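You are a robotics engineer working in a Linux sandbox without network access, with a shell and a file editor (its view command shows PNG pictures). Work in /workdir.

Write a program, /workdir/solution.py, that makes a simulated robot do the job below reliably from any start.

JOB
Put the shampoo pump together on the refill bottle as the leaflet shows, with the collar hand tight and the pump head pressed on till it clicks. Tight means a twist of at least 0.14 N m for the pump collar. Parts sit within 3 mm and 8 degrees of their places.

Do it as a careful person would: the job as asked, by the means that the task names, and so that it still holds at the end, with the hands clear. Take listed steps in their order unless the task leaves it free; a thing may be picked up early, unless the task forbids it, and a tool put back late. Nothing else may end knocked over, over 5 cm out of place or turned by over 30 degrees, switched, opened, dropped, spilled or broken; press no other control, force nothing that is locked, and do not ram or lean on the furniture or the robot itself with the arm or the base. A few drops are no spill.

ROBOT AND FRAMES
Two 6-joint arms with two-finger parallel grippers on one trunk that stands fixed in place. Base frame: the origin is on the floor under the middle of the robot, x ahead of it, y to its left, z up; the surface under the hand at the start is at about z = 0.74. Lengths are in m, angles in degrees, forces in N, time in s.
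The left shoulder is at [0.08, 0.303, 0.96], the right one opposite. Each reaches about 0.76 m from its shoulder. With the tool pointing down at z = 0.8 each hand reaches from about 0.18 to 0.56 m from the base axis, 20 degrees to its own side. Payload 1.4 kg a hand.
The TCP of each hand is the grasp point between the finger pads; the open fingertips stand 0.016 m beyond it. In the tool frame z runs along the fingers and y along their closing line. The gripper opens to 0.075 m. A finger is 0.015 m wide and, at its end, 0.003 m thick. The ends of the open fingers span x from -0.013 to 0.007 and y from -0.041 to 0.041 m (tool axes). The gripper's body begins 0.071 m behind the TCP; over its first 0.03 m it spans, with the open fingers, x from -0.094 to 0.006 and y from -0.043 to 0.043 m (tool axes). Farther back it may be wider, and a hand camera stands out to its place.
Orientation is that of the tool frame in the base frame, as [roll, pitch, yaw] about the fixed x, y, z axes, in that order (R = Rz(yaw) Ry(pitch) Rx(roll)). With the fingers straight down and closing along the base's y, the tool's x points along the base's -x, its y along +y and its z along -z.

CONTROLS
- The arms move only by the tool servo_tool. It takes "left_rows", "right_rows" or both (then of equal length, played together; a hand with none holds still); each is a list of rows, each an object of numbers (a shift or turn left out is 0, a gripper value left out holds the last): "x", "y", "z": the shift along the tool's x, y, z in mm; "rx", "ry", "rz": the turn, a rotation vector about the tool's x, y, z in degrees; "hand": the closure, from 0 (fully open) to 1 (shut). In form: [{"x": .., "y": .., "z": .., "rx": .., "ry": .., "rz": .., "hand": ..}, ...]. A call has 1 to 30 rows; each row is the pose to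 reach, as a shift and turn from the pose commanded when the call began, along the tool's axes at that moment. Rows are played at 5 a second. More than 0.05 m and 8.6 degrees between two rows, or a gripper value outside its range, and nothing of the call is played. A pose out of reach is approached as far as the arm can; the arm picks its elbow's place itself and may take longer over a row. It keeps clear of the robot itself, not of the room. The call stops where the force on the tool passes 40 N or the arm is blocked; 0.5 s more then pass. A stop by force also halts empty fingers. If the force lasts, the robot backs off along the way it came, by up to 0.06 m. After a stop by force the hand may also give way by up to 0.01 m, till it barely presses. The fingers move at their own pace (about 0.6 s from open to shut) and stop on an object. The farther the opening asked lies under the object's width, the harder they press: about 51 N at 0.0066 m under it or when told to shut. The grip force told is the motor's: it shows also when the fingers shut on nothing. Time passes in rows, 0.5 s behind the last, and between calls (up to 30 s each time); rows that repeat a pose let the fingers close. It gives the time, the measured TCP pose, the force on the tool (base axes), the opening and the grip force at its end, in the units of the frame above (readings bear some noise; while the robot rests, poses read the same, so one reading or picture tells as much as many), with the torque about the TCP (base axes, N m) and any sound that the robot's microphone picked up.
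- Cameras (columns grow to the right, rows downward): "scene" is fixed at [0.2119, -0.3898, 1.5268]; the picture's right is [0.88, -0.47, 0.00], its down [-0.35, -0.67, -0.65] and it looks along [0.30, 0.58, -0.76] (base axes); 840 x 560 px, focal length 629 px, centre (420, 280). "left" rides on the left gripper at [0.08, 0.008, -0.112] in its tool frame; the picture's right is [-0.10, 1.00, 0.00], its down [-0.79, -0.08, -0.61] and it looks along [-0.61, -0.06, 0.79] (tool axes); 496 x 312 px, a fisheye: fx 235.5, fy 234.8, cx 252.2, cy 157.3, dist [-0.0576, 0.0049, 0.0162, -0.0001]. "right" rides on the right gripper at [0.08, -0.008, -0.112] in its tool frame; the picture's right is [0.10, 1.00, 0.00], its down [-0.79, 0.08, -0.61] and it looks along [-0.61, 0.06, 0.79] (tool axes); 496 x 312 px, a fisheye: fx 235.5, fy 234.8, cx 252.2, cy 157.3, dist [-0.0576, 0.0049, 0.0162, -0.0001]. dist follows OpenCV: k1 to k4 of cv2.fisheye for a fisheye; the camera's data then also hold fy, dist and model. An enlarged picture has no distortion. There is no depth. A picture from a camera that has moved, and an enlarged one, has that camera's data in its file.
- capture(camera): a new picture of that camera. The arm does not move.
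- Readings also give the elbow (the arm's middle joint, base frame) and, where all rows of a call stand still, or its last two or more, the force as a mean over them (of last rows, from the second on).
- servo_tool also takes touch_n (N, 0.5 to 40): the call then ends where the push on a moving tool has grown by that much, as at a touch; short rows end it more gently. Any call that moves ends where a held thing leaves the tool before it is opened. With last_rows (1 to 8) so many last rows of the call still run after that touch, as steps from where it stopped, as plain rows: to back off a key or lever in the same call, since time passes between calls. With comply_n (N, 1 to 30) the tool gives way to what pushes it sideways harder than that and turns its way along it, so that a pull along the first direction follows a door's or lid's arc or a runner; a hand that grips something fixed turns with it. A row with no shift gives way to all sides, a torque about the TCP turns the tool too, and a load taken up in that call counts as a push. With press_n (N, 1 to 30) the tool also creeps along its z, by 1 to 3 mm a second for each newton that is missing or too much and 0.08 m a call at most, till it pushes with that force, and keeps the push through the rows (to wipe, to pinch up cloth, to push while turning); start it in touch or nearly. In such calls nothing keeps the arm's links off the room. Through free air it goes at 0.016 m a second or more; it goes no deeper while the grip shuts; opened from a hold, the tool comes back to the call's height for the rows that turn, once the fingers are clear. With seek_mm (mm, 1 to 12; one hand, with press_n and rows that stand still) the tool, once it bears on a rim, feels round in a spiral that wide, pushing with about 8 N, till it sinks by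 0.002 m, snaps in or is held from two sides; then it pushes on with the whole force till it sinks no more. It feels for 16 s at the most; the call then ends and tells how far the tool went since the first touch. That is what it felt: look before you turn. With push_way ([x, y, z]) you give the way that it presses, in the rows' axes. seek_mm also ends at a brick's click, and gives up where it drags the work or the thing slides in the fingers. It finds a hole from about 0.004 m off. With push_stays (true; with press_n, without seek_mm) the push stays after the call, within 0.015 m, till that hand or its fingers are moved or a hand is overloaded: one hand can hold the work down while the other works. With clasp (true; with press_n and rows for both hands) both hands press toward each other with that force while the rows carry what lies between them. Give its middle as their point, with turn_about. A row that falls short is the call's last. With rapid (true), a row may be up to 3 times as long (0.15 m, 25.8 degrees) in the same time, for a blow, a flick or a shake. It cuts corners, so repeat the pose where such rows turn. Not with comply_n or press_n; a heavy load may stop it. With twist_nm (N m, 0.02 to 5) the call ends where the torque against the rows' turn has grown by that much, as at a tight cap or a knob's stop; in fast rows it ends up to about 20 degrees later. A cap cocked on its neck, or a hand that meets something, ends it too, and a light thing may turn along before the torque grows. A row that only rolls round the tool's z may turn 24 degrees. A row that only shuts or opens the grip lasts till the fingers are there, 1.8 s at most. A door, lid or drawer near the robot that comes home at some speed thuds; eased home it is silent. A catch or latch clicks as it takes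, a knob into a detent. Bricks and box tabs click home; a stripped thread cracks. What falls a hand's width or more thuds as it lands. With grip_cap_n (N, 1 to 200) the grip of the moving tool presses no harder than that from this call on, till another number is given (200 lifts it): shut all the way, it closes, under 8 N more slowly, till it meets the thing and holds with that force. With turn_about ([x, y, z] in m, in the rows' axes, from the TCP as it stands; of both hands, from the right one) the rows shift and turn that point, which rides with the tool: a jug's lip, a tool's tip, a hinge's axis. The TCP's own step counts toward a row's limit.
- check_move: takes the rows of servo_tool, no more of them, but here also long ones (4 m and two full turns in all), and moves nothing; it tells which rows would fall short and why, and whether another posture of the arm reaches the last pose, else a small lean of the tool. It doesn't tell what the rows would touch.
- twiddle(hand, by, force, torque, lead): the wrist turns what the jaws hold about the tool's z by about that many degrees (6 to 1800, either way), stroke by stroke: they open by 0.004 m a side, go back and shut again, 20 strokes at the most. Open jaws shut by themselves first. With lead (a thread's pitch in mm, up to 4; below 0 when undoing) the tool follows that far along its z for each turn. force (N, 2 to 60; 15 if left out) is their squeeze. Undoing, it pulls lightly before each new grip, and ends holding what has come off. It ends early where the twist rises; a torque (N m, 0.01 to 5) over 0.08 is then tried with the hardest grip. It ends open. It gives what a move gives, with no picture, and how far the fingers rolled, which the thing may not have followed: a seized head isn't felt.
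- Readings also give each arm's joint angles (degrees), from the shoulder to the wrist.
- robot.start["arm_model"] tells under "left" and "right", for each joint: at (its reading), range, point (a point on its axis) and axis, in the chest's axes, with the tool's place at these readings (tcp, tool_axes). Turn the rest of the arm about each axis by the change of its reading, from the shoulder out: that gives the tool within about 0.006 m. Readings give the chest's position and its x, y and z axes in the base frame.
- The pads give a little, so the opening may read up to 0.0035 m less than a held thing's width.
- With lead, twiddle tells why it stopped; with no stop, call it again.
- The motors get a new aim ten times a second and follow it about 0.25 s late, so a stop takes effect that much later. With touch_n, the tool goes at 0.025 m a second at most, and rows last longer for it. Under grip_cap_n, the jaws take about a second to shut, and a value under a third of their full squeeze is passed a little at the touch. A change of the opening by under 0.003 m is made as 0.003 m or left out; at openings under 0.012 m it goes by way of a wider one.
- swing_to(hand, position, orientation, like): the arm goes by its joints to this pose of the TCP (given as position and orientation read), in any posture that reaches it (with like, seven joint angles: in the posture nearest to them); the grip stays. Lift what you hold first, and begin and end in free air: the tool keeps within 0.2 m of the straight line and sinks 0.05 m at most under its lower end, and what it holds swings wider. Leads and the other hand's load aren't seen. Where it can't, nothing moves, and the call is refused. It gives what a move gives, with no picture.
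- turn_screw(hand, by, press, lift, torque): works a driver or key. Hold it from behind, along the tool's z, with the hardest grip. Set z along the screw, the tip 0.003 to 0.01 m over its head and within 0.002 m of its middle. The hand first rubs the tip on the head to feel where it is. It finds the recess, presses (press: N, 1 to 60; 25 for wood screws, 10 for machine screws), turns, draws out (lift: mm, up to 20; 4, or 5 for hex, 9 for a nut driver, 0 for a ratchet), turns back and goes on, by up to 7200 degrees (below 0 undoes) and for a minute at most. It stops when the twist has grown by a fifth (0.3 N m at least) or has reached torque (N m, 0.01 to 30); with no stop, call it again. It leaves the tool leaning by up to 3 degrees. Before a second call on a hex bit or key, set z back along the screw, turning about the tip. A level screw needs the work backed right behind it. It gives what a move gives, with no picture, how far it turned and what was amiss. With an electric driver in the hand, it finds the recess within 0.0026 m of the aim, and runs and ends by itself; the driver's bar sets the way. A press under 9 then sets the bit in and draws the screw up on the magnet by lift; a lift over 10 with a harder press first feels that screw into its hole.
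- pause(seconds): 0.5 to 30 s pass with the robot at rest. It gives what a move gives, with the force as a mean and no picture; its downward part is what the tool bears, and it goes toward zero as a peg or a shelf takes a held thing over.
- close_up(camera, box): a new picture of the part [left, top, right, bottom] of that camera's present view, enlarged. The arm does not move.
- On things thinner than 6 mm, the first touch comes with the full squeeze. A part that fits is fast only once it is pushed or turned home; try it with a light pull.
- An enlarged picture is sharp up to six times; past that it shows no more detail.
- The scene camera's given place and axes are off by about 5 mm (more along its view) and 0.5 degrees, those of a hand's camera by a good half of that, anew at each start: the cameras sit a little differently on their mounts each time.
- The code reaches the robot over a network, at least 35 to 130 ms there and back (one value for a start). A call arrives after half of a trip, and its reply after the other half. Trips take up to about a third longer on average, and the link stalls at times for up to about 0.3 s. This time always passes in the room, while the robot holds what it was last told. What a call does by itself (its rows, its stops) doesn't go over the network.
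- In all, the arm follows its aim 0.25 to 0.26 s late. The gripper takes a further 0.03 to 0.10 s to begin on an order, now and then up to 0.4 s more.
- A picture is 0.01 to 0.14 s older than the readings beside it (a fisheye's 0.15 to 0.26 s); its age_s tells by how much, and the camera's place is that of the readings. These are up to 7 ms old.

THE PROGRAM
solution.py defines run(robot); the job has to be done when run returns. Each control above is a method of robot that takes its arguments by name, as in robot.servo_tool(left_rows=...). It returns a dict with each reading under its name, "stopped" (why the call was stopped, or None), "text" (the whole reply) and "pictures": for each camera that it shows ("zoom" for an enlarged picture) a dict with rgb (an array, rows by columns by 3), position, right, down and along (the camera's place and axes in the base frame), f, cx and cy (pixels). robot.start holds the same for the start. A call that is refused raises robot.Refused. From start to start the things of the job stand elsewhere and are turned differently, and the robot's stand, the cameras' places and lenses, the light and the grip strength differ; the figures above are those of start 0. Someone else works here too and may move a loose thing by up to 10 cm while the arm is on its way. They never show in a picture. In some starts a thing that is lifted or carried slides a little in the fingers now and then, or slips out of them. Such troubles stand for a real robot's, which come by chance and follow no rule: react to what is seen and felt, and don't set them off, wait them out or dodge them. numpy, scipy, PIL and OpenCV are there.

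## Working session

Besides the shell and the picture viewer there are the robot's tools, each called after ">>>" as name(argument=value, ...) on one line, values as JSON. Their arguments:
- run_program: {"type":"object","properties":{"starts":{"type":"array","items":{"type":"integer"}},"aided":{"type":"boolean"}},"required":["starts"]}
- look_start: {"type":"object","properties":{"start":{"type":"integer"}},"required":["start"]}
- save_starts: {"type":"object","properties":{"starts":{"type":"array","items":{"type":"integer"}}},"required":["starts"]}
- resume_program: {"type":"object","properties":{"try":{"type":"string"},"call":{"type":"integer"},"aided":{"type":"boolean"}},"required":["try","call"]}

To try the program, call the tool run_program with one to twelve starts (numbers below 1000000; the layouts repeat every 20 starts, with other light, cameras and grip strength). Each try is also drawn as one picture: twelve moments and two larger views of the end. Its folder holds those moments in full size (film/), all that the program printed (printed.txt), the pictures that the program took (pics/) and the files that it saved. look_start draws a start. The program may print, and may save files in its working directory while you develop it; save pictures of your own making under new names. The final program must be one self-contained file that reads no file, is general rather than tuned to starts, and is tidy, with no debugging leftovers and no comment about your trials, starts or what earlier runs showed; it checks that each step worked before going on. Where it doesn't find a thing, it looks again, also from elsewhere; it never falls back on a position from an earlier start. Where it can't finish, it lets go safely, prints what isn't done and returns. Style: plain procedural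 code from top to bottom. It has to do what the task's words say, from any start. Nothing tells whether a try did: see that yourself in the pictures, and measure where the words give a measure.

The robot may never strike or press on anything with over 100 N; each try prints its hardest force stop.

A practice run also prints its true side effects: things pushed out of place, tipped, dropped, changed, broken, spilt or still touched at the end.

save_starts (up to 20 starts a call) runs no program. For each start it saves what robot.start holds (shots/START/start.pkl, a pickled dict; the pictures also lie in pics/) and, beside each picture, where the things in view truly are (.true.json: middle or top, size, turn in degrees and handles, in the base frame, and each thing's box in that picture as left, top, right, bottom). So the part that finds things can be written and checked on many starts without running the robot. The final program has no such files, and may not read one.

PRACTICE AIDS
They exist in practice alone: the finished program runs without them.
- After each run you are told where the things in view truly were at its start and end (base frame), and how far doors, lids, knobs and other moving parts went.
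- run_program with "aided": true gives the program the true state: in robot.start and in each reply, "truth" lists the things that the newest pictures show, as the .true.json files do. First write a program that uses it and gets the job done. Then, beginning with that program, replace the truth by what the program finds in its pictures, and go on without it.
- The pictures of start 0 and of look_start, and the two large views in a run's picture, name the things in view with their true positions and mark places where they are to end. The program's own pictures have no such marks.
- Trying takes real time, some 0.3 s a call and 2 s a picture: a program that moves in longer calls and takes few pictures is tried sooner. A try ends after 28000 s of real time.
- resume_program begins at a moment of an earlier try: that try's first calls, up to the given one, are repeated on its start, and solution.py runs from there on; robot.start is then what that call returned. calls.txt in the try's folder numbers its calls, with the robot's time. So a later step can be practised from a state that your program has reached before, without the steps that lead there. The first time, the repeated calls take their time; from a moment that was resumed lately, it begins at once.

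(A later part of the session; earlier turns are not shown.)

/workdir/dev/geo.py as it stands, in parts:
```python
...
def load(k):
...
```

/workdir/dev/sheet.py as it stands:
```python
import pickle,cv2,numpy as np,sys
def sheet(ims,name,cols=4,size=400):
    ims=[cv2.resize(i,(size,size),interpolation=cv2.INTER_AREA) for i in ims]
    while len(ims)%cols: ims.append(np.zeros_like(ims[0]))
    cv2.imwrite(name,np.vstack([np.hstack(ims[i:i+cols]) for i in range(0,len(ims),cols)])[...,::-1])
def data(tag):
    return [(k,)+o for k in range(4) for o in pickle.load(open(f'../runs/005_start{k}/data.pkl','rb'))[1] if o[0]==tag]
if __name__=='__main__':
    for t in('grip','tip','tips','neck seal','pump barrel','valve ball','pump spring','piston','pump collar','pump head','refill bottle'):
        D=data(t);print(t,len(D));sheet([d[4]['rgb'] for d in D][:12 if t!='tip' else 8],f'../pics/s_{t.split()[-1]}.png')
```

```bash
cd /workdir; cat dev/geo.py dev/ba2.py dev/ba3.py dev/mv.py dev/e3.py
```

```text
import sys,pickle
for f in('a_base','c_shape'): exec(open(f'/workdir/src/{f}.py').read())
from sheet import sheet
np.set_printoptions(precision=2,suppress=True,linewidth=200)
import os
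def cams():
    if os.path.exists('cal005.pkl'): return pickle.load(open('cal005.pkl','rb'))
    import ba3
    X=[ba3.solve(f'004_start{k}',flex=FLEX)[0][:24] for k in range(4)];pickle.dump(X,open('cal005.pkl','wb'));return X
X=cams()
def campose(p):
    R=np.c_[p['right'],p['down'],p['along']];u,_,v=np.linalg.svd(R);return pose(u@v,np.array(p['position'])*1e3)
def load(k):
    truth,out=pickle.load(open(f'../runs/005_start{k}/data.pkl','rb'));V=[]
    for tag,h,r,p in out:
        x=X[k][:12] if h=='left' else X[k][12:];M=inv(read_pose(r,h))@campose(p)
        tool={}
        for g in SIDE:
            q=read_joints(r,g);tool[g]=forward(g,q+(X[k][:6] if g=='left' else X[k][12:18])+sag(g,q))
        V.append(dict(p,tag=tag,hand=h,tool=tool,r=r,T=tool[h]@M@pose(rot(x[9:12]),x[6:9])))
    return truth,V
def project(v,P):
    p=at(inv(v['T']),P);return p[...,:2]/p[...,2:]*v['f']+[v['cx']-.5,v['cy']-.5]
def plane_view(v,T,xr,yr,s=8):
    x,y=np.meshgrid(np.arange(xr[0],xr[1],1/s),np.arange(yr[1],yr[0],-1/s))
    im=cv2.remap(v['rgb'],project(v,at(T,np.stack([x,y,0*x],-1))).astype(np.float32),None,cv2.INTER_CUBIC)
    im=(255*(im/255.)**.6).astype(np.uint8)
    for a in range(int(np.ceil(xr[0]/10))*10,xr[1],10):
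        u=int((a-xr[0])*s);im[::3,u]=(0,255,255);cv2.putText(im,str(a),(u+2,12),0,.4,(255,255,0))
    for a in range(int(np.ceil((yr[0]+1)/10))*10,yr[1],10):
        u=int((yr[1]-a)*s);im[u,::3]=(0,255,255);cv2.putText(im,str(a),(2,u-2),0,.4,(255,255,0))
    return im
from ba import *
from fit1 import torque
def tracks(views):
    sift=cv2.SIFT_create(1200,contrastThreshold=.02);F=[];masks={}
    for h in SIDE:
        S=np.array([cv2.cvtColor(v[2]['rgb'],cv2.COLOR_RGB2GRAY) for v in views if v[0]==h]);m=(np.percentile(S,80,axis=0)<110).astype(np.uint8)
        masks[h]=cv2.resize(1-cv2.dilate(m,np.ones((7,7))),None,fx=2,fy=2)
    for h,r,p in views:
        g=cv2.resize(cv2.cvtColor(p['rgb'],cv2.COLOR_RGB2GRAY),None,fx=2,fy=2,interpolation=cv2.INTER_CUBIC)
        k,d=sift.detectAndCompute(g,masks[h]);uv=(np.array([x.pt for x in k])+.25)/2-.5
        F.append((rays(p,uv),np.sqrt(d/d.sum(1,keepdims=True))))
    M={}
    for i,j in itertools.combinations(range(len(views)),2):
        s=F[i][1]@F[j][1].T;b=s.argmax(1);n=np.arange(len(b));best=s[n,b].copy();mutual=s.argmax(0)[b]==n;s[n,b]=0
        m=np.c_[n,b][mutual&(1-best<.55*(1-s.max(1)))]
        if len(m)<15: continue
        a=F[i][0][m[:,0]];b=F[j][0][m[:,1]]
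        E,ok=cv2.findEssentialMat(a[:,:2]/a[:,2:],b[:,:2]/b[:,2:],np.eye(3),cv2.USAC_DEFAULT,.999,.003)
        if ok is not None and ok.sum()>=14: M[i,j]=m[ok.ravel()>0]
    return F,M
if __name__=='__main__':
    for run in sys.argv[1:]:
        views=pickle.load(open(f'ba_{run}.pkl','rb'))[0]
        F,M=tracks(views);pickle.dump((views,[f[0] for f in F],M),open(f'tr_{run}.pkl','wb'))
from ba import *
from fit1 import torque
def sk(v): z=np.zeros(len(v));return np.array([[z,-v[:,2],v[:,1]],[v[:,2],z,-v[:,0]],[-v[:,1],v[:,0],z]]).transpose(2,0,1)
def build(F,M,use):
    par={}
    def find(a):
        while par.setdefault(a,a)!=a: a=par[a]
        return a
    for (i,j),m in M.items():
        if i in use and j in use:
            for x,y in m: par[find((use.index(i),x))]=find((use.index(j),y))
    tr={}
    for a in list(par): tr.setdefault(find(a),[]).append(a)
    tr=[t for t in tr.values() if len(t)>=3 and len({i for i,_ in t})==len(t)]
    return np.array([i for t in tr for i,_ in t]),np.array([n for n,t in enumerate(tr) for _ in t]),np.array([F[use[i]][k] for t in tr for i,k in t])
def solve(run,use=None,noise=.1,flex=np.zeros(6),lash=np.zeros(6)):
    views,F,M=pickle.load(open(f'tr_{run}.pkl','rb'));use=use or list(range(len(views)))
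    ci,pi,D=build(F,M,use);views=[views[i] for i in use];n=len(views);m=pi.max()+1
    Q=[ik(h,reading(r,h)) for h,r,p in views];TQ=[torque(v[0],q) for v,q in zip(views,Q)]
    MT={h:np.mean([np.linalg.inv(reading(r,h))@campose(p) for g,r,p in views if g==h],0) for h in SIDE}
    # the camera's own place is a second reading of the same pose
    sig=np.r_[np.tile(np.r_[1.5,.5,.7,2.5,2,2,[2.5]*3,[.2]*3],2),np.full(6*n,noise)];x=np.zeros(len(sig))
    def cams():
        C=[];J=np.zeros((n,6,len(x)))
        for i,(h,r,p) in enumerate(views):
            o=0 if h=='left' else 12;T,P,A=chain(h,Q[i]+x[o:o+6]+x[24+6*i:30+6*i]+flex*TQ[i]+lash*np.tanh(TQ[i]/.03))
            c=T@MT[h]@pose(rot(x[o+9:o+12]*RAD),x[o+6:o+9]/1e3);C.append(c)
            J[i,:,o:o+6]=J[i,:,24+6*i:30+6*i]=np.c_[np.cross(A,c[:3,3]-P),A].T*RAD;J[i,:3,o+6:o+9]=c[:3,:3]/1e3;J[i,3:,o+9:o+12]=c[:3,:3]*RAD
        return np.array(C),J.reshape(6*n,-1)
    C,J=cams();X=np.zeros((m,3))
    for k in range(m):
        s=pi==k;d=np.einsum('nij,nj->ni',C[ci[s],:3,:3],D[s]);o=C[ci[s],:3,3];P=np.eye(3)-d[:,:,None]*d[:,None]
        y=np.linalg.solve(P.sum(0)+1e-6*np.eye(3),np.einsum('nij,nj->i',P,o));t=np.mean(((y-o)*d).sum(1));X[k]=(o+d*(np.clip(t,.2,3) if t>.1 else 1.5)).mean(0)
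    for it,sc in enumerate([.1]*3+[.03]*3+[.01]*4+[.004]*4+[.002]*8):
        C,J=cams()
        v=X[pi]-C[ci,:3,3];L=np.linalg.norm(v,axis=1);u=v/L[:,None];d=np.einsum('nij,nj->ni',C[ci,:3,:3],D);e=u-d
        w=1/(1+(e**2).sum(1)/sc**2)/(sc/2)**2
        Jp=(np.eye(3)-u[:,:,None]*u[:,None])/L[:,None,None];Jc=np.concatenate([-Jp,sk(d)],2)
        U=np.zeros((n,6,6));np.add.at(U,ci,w[:,None,None]*Jc.transpose(0,2,1)@Jc);gc=np.zeros((n,6));np.add.at(gc,ci,w[:,None]*np.einsum('nij,ni->nj',Jc,e))
        V=np.zeros((m,3,3));np.add.at(V,pi,w[:,None,None]*Jp.transpose(0,2,1)@Jp);gp=np.zeros((m,3));np.add.at(gp,pi,w[:,None]*np.einsum('nij,ni->nj',Jp,e))
        V+=np.eye(3)*3
        W=np.zeros((n,m,6,3));W[ci,pi]=w[:,None,None]*Jc.transpose(0,2,1)@Jp
        Vi=np.linalg.inv(V);Y=(W@Vi).transpose(0,2,1,3).reshape(n*6,m*3);Wm=W.transpose(0,2,1,3).reshape(n*6,m*3)
        S=-Y@Wm.T
        for i in range(n): S[6*i:6*i+6,6*i:6*i+6]+=U[i]
        H=J.T@S@J+np.diag(1/sig**2)
        dx=-np.linalg.solve(H,J.T@(gc.ravel()-Y@gp.ravel())+x/sig**2);x+=dx
        X-=np.einsum('nij,nj->ni',Vi,gp+(Wm.T@(J@dx)).reshape(m,3))
    return x,np.sqrt(np.diag(np.linalg.inv(H))),views,np.array(Q),np.array(TQ),np.median(np.linalg.norm(e,axis=1))*235
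if __name__=='__main__':
    R=[]
    for run in sys.argv[1:]:
        x,s,views,Q,TQ,e=solve(run,noise=.15);R.append((x,views,Q,TQ))
        print(run,e,'\n',x[:12],'\n',x[12:24],'\n',s[:12],'\n rms',x[24:].reshape(-1,6).std(0),s[24:].reshape(-1,6).mean(0))
    pickle.dump(R,open('r3.pkl','wb'))
    for j in range(6):
        for k,(x,views,Q,TQ) in enumerate(R):
          o=[]
          for hh in (0,1):
            y=x[24:].reshape(-1,6)[hh::2,j];t=TQ[hh::2,j];A=np.c_[np.ones(len(t)),t]
            if j>3: A=np.c_[A,np.tanh(t/.02)]
            c=np.linalg.lstsq(A,y,rcond=None)[0];o.append((c[1:],np.round([y.std(),(y-A@c).std()],3).tolist()))
          print('J',j+1,*o)
import time,os,pickle
np.set_printoptions(precision=2,suppress=True,linewidth=200)
CMD={}
LOG=[]
def swing(robot,h,q):
    T=fk(h,q);CMD[h]=q
    return robot.swing_to(hand=h,position=T[:3,3].tolist(),orientation=Rot.from_matrix(T[:3,:3]).as_euler('xyz',degrees=True).tolist(),like=np.insert(q,2,0).tolist())
def play(robot,paths,grip={},**kw):
    n=max(len(p) for p in paths.values());args={}
    for h,p in paths.items():
        p=list(p)+[p[-1]]*(n-len(p));B=np.linalg.inv(fk(h,CMD[h]));rows=[]
        for q in p:
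            D=B@fk(h,q);row=dict(zip(('x','y','z','rx','ry','rz'),map(float,np.r_[D[:3,3]*1e3,Rot.from_matrix(D[:3,:3]).as_rotvec()/RAD])))
            if h in grip: row['hand']=grip[h]
            rows.append(row)
        args[h+'_rows']=rows;CMD[h]=p[-1]
    return robot.servo_tool(**args,**kw)
def line(h,a,b,mm=45,deg=8):
    for n in range(1,200):
        p=[a+(b-a)*k/n for k in range(n+1)];Ts=[fk(h,q) for q in p]
        if all(np.linalg.norm(A[:3,3]-B[:3,3])<mm/1e3 and Rot.from_matrix(A[:3,:3].T@B[:3,:3]).magnitude()<deg*RAD for A,B in zip(Ts,Ts[1:])): return p[1:]
def ok(q,m=3): return q is not None and (q>LO+m).all() and (q<HI-m).all()
DOWN=rz(180)@rx(180)
import json
OFF={0:([-2.08,.12,.08,1.19,1.42,-.53],[1.89,.13,-.56,-4.1,-1.45,-2.18]),1:([.63,.04,-.28,-2.24,-.81,2.37],[.03,.16,-.4,-.22,2.82,.57]),2:([1.77,.08,-.49,-3.,.52,-2.34],[-.85,.32,-.16,.46,2.77,1.23]),3:([.59,.14,-.85,-3.2,-1.92,-1.13],[-1.44,.31,-.59,-1.18,-1.08,1.])}
def campose(p):
    R=np.c_[p['right'],p['down'],p['along']];u,_,v=np.linalg.svd(R);return pose(u@v,p['position'])
def fish(v):
    t=np.arctan2(np.hypot(v[:,0],v[:,1]),v[:,2]);r=t*(1-.0576*t**2+.0049*t**4+.0162*t**6)
    return v[:,:2]/np.hypot(v[:,0],v[:,1])[:,None]*r[:,None]*235.2+[252.2,157.3]
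def run(robot):
    n=int(os.getcwd().split('start')[-1]);off={h:np.array(o)+[0,.25,.75,.1,0,0] for h,o in zip(SIDE,OFF[n])}
    MT={h:np.linalg.inv(reading(robot.start,h))@campose(robot.start['pictures'][h]) for h in SIDE}
    out=[];rng=np.random.default_rng(n)
    truth={t['name']:t for t in robot.start['truth']}
    def zoom(h,r,c,rad,tag):
        C=fk(h,ik(h,reading(r,h))+off[h])@MT[h];v=(np.linalg.inv(C)@np.r_[c,1])[:3];uv=fish(v[None])[0];w=max(41,235*rad/np.linalg.norm(v))
        b=[int(np.clip(uv[0]-w,0,490)),int(np.clip(uv[1]-w,0,306)),int(np.clip(uv[0]+w,5,496)),int(np.clip(uv[1]+w,5,312))]
        z=robot.close_up(camera=h,box=b);out.append((tag,h,{k:v for k,v in r.items() if k!='pictures'},z['pictures']['zoom']))
        for t in z.get('truth',[]): truth[t['name']]=t
    def go(qs,grip={}):
        r=play(robot,{h:line(h,CMD[h],q)[:28]+[q,q] for h,q in qs.items()},grip)
        if r['stopped']: print('stopped',r['stopped'])
        return r
    home={h:ik(h,pose(DOWN,[0.33,0.33*SIDE[h],1.02])) for h in SIDE}
    for h in SIDE: r=swing(robot,h,home[h])
    r=go(home)
    for h in SIDE:
        z=robot.capture(camera=h);out.append(('fish',h,{k:v for k,v in r.items() if k!='pictures'},z['pictures'][h]))
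        for t in z.get('truth',[]): truth[t['name']]=t
        T=fk(h,home[h]+off[h])
        for y in(-.0375,.0375): zoom(h,r,(T@[0,y,.005,1])[:3],.02,'tip')
        zoom(h,r,T[:3,3],.055,'tips')
    def view(h,c,dist,az,el,zmin):
        best=None
        for _ in range(3000):
            a=(az+rng.normal()*10)*RAD;e=(el+rng.normal()*5)*RAD;d=np.array([np.cos(a)*np.cos(e),np.sin(a)*np.cos(e),-np.sin(e)])
            x=np.cross([0,0,1],d);x/=np.linalg.norm(x);R=np.c_[x,np.cross(d,x),d]@rz(rng.normal()*25)@rx(-rng.uniform(5,22))
            T=pose(R,c-d*dist)@np.linalg.inv(MT[h]);q=ik(h,T)
            if ok(q,6):
                P=T@np.array([[0,.04,.016,1],[0,-.04,.016,1],[.08,0,-.095,1],[.1,0,-.112,1],[-.094,.04,-.071,1],[-.094,-.04,-.071,1]]).T
                if P[2].min()>zmin and P[0].max()<.66 and np.hypot(*(P[:2]-np.array(truth['refill bottle']['centre'])[:2,None]))[P[2]<.885].min(initial=1)>.065: return q-off[h]
    if n<2:
        a,b=('left','right') if n==0 else('right','left');s=SIDE[a]
        qa=ik(a,pose(rz(-s*30)@DOWN,[.4,s*.12,.93]))
        qb=ik(b,pose(rz(s*70)@ry(-50)@DOWN,[.36,-s*.08,.97]))
        r=go({a:qa-off[a],b:qb-off[b]})
        for k,yaw in enumerate((-30,-75,-120,15)):
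            qa=ik(a,pose(rz(s*yaw)@DOWN,[.4,s*.12,.93]));r=go({a:qa-off[a]},{a:.5 if k==3 else 0})
            zoom(b,r,np.array([.41,s*.12,.98]),.11,'grip');zoom(b,r,np.array([.4,s*.12,.93]),.05,'grip')
        r=go(home,{a:0})
    for ln,rn in(('neck seal','piston'),('pump barrel','pump collar'),('pump spring','pump head'),('valve ball','refill bottle')):
        for az,el in((-35,30),(25,42),(0,72)):
            qs={}
            for h,nm in(('left',ln),('right',rn)):
                if nm not in truth: continue
                c=np.array(truth[nm]['centre'])+[0,0,.02*(nm=='refill bottle')];az0=np.degrees(np.arctan2(c[1]-.3*SIDE[h],c[0]))
                for dist in(.17,.2,.24,.28):
                    q=view(h,c,dist,az0+az*SIDE[h],el,.835 if h=='left' else .812)
                    if q is not None: qs[h]=q;break
            if len(qs)==2 and np.linalg.norm((fk('left',qs['left'])-fk('right',qs['right']))[:3,3])<.19: qs['left']=home['left']
            up=lambda h,q:next((u for u in(ik(h,pose(p=[-k*.03,0,.08])@fk(h,q)) for k in range(4)) if ok(u,1)),q)
            go({h:up(h,CMD[h]) for h in qs});go({h:up(h,q) for h,q in qs.items()});r=go(qs)
            for h,nm in(('left',ln),('right',rn)):
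                if h in qs and qs[h] is not home[h]:
                    t=truth[nm];c=np.array(t['centre']);zoom(h,r,c,max(t['size'])*.62+.004,nm)
                    if nm=='refill bottle': zoom(h,r,c+[0,0,.05],.035,nm)
                    if nm=='pump barrel':
                        for _ in(0,): zoom(h,r,c,.04,nm)
    pickle.dump((truth,out),open('data.pkl','wb'))
```

View /workdir/start0/pics/000_scene.png

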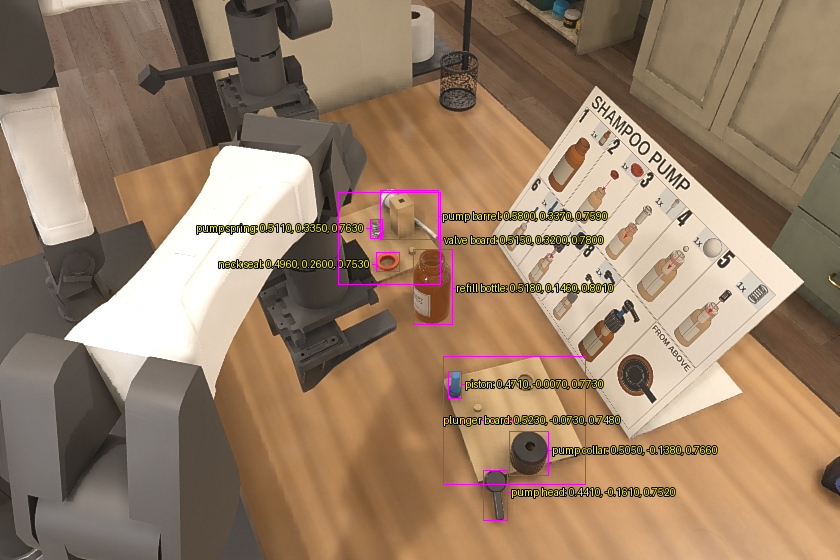

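```bash
cd /workdir; cat survey.py; python3 survey.py | head -30; cat dev/sheet.py; ls pics | head -50; cat shots/0/pics/000_scene.true.json | head -c 2500
```

```text
import json,glob,pickle,numpy as np,cv2
T={}
for i in range(20):
    d={}
    for c in('scene','left','right'):
        for t in json.load(open(f'shots/{i}/pics/000_{c}.true.json'))['things']: d[t['name']]=t
    T[i]=d
for n in ['refill bottle','neck seal','pump barrel','valve ball','pump spring','piston','pump collar','pump head','valve board','plunger board']:
    print(n)
    for i in range(20):
        t=T[i].get(n)
        print('  ',i,None if t is None else (t['centre'],t['size'],t['yaw'],t['tilt'],t['foot_top_z']))
print(set(k for i in T for k in T[i]))
for i in range(20):
    s=pickle.load(open(f'shots/{i}/start.pkl','rb'))
    p=s['pictures']['scene']
    print(i,p['position'],p['along'],p['f'],s['left_position'],s['right_position'],s['chest position'],[ (s['pictures'][h]['f'],s['pictures'][h]['rgb'].shape) for h in('left','right')])
for g in range(5):
    ims=[pickle.load(open(f'shots/{i}/start.pkl','rb'))['pictures']['scene']['rgb'] for i in range(g*4,g*4+4)]
    cv2.imwrite(f'pics/sv{g}.png',np.vstack([np.hstack(ims[:2]),np.hstack(ims[2:])])[...,::-1])
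refill bottle
   0 ([0.518, 0.146, 0.801], [0.058, 0.058, 0.122], -103.0, 0, [0.74, 0.862])
   1 ([0.527, -0.008, 0.801], [0.058, 0.058, 0.122], -68.0, 0, [0.74, 0.862])
   2 ([0.51, 0.134, 0.801], [0.058, 0.058, 0.122], -100.0, 0, [0.74, 0.862])
   3 ([0.508, 0.17, 0.801], [0.058, 0.058, 0.122], -77.0, 0, [0.74, 0.862])
   4 ([0.522, 0.06, 0.801], [0.058, 0.058, 0.122], -95.0, 0, [0.74, 0.862])
   5 ([0.541, 0.098, 0.801], [0.058, 0.058, 0.122], -77.0, 0, [0.74, 0.862])
   6 ([0.5, 0.042, 0.801], [0.058, 0.058, 0.122], -106.0, 0, [0.74, 0.862])
   7 ([0.501, 0.165, 0.801], [0.058, 0.058, 0.122], -109.0, 0, [0.74, 0.862])
   8 ([0.516, 0.117, 0.801], [0.058, 0.058, 0.122], -96.0, 0, [0.74, 0.862])
   9 ([0.527, -0.042, 0.801], [0.058, 0.058, 0.122], -100.0, 0, [0.74, 0.862])
   10 ([0.506, 0.051, 0.801], [0.058, 0.058, 0.122], -58.0, 0, [0.74, 0.862])
   11 ([0.518, -0.011, 0.801], [0.058, 0.058, 0.122], -87.0, 0, [0.74, 0.862])
   12 ([0.524, 0.055, 0.801], [0.058, 0.058, 0.122], -60.0, 0, [0.74, 0.862])
   13 ([0.516, 0.012, 0.801], [0.058, 0.058, 0.122], -75.0, 0, [0.74, 0.862])
   14 ([0.523, -0.063, 0.801], [0.058, 0.058, 0.122], -84.0, 0, [0.74, 0.862])
   15 ([0.52, 0.043, 0.801], [0.058, 0.058, 0.122], -50.0, 0, [0.74, 0.862])
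   16 ([0.532, 0.034, 0.801], [0.058, 0.058, 0.122], -83.0, 0, [0.74, 0.862])
   17 ([0.54, 0.058, 0.801], [0.058, 0.058, 0.122], -108.0, 0, [0.74, 0.862])
   18 ([0.529, 0.012, 0.801], [0.058, 0.058, 0.122], -90.0, 0, [0.74, 0.862])
   19 ([0.515, 0.089, 0.801], [0.058, 0.058, 0.122], -54.0, 0, [0.74, 0.862])
neck seal
   0 ([0.496, 0.26, 0.753], [0.037, 0.037, 0.011], 87.0, 0, [0.748, 0.759])
   1 ([0.577, 0.255, 0.75], [0.037, 0.037, 0.011], 115.0, 20, [0.736, 0.764])
   2 ([0.563, 0.378, 0.753], [0.037, 0.037, 0.011], -23.0, 0, [0.748, 0.759])
   3 ([0.443, 0.34, 0.753], [0.037, 0.037, 0.011], -94.0, 0, [0.748, 0.759])
   4 ([0.512, 0.2, 0.753], [0.037, 0.037, 0.011], 0.0, 0, [0.748, 0.759])
   5 ([0.443, 0.235, 0.753], [0.037, 0.037, 0.011], -134.0, 0, [0.748, 0.759])
   6 ([0.556, 0.18, 0.753], [0.037, 0.037, 0.011], 109.0, 0, [0.748, 0.759])
   7 ([0.43, 0.286, 0.75], [0.037, 0.037, 0.011], 168.0, 22, [0.737, 0.764])
import pickle,cv2,numpy as np,sys
def sheet(ims,name,cols=4,size=400):
    ims=[cv2.resize(i,(size,size),interpolation=cv2.INTER_AREA) for i in ims]
    while len(ims)%cols: ims.append(np.zeros_like(ims[0]))
    cv2.imwrite(name,np.vstack([np.hstack(ims[i:i+cols]) for i in range(0,len(ims),cols)])[...,::-1])
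def data(tag):
    return [(k,)+o for k in range(4) for o in pickle.load(open(f'../runs/005_start{k}/data.pkl','rb'))[1] if o[0]==tag]
if __name__=='__main__':
    for t in('grip','tip','tips','neck seal','pump barrel','valve ball','pump spring','piston','pump collar','pump head','refill bottle'):
        D=data(t);print(t,len(D));sheet([d[4]['rgb'] for d in D][:12 if t!='tip' else 8],f'../pics/s_{t.split()[-1]}.png')
s_ball.png
s_barrel.png
s_bottle.png
s_collar.png
s_grip.png
s_head.png
s_piston.png
s_seal.png
s_spring.png
s_tip.png
s_tips.png
sv0.png
sv1.png
sv2.png
sv3.png
sv4.png
v.png
{"time_s": 0.0, "things": [{"name": "refill bottle", "centre": [0.518, 0.146, 0.801], "size": [0.058, 0.058, 0.122], "yaw": -103.0, "tilt": 0, "foot_top_z": [0.74, 0.862], "box": [413, 249, 452, 324]}, {"name": "neck seal", "centre": [0.496, 0.26, 0.753], "size": [0.037, 0.037, 0.011], "yaw": 87.0, "tilt": 0, "foot_top_z": [0.748, 0.759], "box": [376, 252, 399, 271]}, {"name": "pump barrel", "centre": [0.58, 0.337, 0.759], "size": [0.037, 0.035, 0.131], "yaw": -163.0, "tilt": 83, "foot_top_z": [0.733, 0.784], "box": [380, 190, 438, 239]}, {"name": "pump spring", "centre": [0.511, 0.335, 0.763], "size": [0.018, 0.017, 0.03], "yaw": 21.0, "tilt": 0, "foot_top_z": [0.748, 0.778], "box": [370, 219, 382, 238]}, {"name": "piston", "centre": [0.471, -0.007, 0.773], "size": [0.018, 0.018, 0.05], "yaw": -134.0, "tilt": 0, "foot_top_z": [0.748, 0.798], "box": [448, 371, 461, 398]}, {"name": "pump collar", "centre": [0.505, -0.138, 0.766], "size": [0.046, 0.046, 0.036], "yaw": 87.0, "tilt": 0, "foot_top_z": [0.748, 0.783], "box": [509, 431, 548, 475]}, {"name": "pump head", "centre": [0.441, -0.161, 0.752], "size": [0.06, 0.028, 0.024], "yaw": -112.0, "tilt": 21, "foot_top_z": [0.729, 0.774], "box":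 [483, 470, 507, 520]}, {"name": "valve board", "centre": [0.515, 0.32, 0.78], "size": [0.17, 0.15, 0.08], "yaw": -90.0, "tilt": 0, "foot_top_z": [0.74, 0.82], "box": [338, 192, 440, 284]}, {"name": "plunger board", "centre": [0.523, -0.073, 0.748], "size": [0.16, 0.15, 0.016], "yaw": -103.0, "tilt": 0, "foot_top_z": [0.74, 0.756], "box": [443, 356, 585, 484]}]}Traceback (most recent call last):
  File "/workdir/survey.py", line 17, in <module>
    print(i,p['position'],p['along'],p['f'],s['left_position'],s['right_position'],s['chest position'],[ (s['pictures'][h]['f'],s['pictures'][h]['rgb'].shape) for h in('left','right')])
    ~~~~~^^^^^^^^^^^^^^^^^^^^^^^^^^^^^^^^^^^^^^^^^^^^^^^^^^^^^^^^^^^^^^^^^^^^^^^^^^^^^^^^^^^^^^^^^^^^^^^^^^^^^^^^^^^^^^^^^^^^^^^^^^^^^^^^^^^^^^^^^^^^^^^^^^^^^^^^^^^^^^^^^^^^^^^^^^^^^^^^
BrokenPipeError: [Errno 32] Broken pipe
```

```bash
cd /workdir; cat > dev/leaf.py <<'E'
import pickle,cv2,numpy as np
ims=[]
sift=cv2.SIFT_create()
ref=pickle.load(open('shots/0/start.pkl','rb'))['pictures']['scene']['rgb']
q=np.float32([[597,86],[803,280],[632,437],[490,235]]);d=np.float32([[0,0],[480,0],[480,400],[0,400]])
H=cv2.getPerspectiveTransform(q,d);R=cv2.warpPerspective(ref,H,(480,400),flags=cv2.INTER_CUBIC)
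k0,d0=sift.detectAndCompute(R,None)
for i in range(20):
    im=pickle.load(open(f'shots/{i}/start.pkl','rb'))['pictures']['scene']['rgb']
    im2=cv2.warpPerspective(im,np.array([[1,0,300],[0,1,200],[0,0,1.]])@H,(1100,900),flags=cv2.INTER_CUBIC)
    k,dd=sift.detectAndCompute(im2,None)
    m=[a for a,b in cv2.BFMatcher().knnMatch(d0,dd,k=2) if a.distance<.8*b.distance]
    G,ok=cv2.findHomography(np.float32([k[a.trainIdx].pt for a in m]),np.float32([k0[a.queryIdx].pt for a in m]),cv2.RANSAC,3)
    ims.append(cv2.warpPerspective(im2,G,(480,400))[210:400,90:480])
cv2.imwrite('pics/v.png',np.vstack([np.hstack(ims[i:i+4]) for i in range(0,20,4)])[...,::-1])
E
python3 dev/leaf.py
```

```text
(no output)
```

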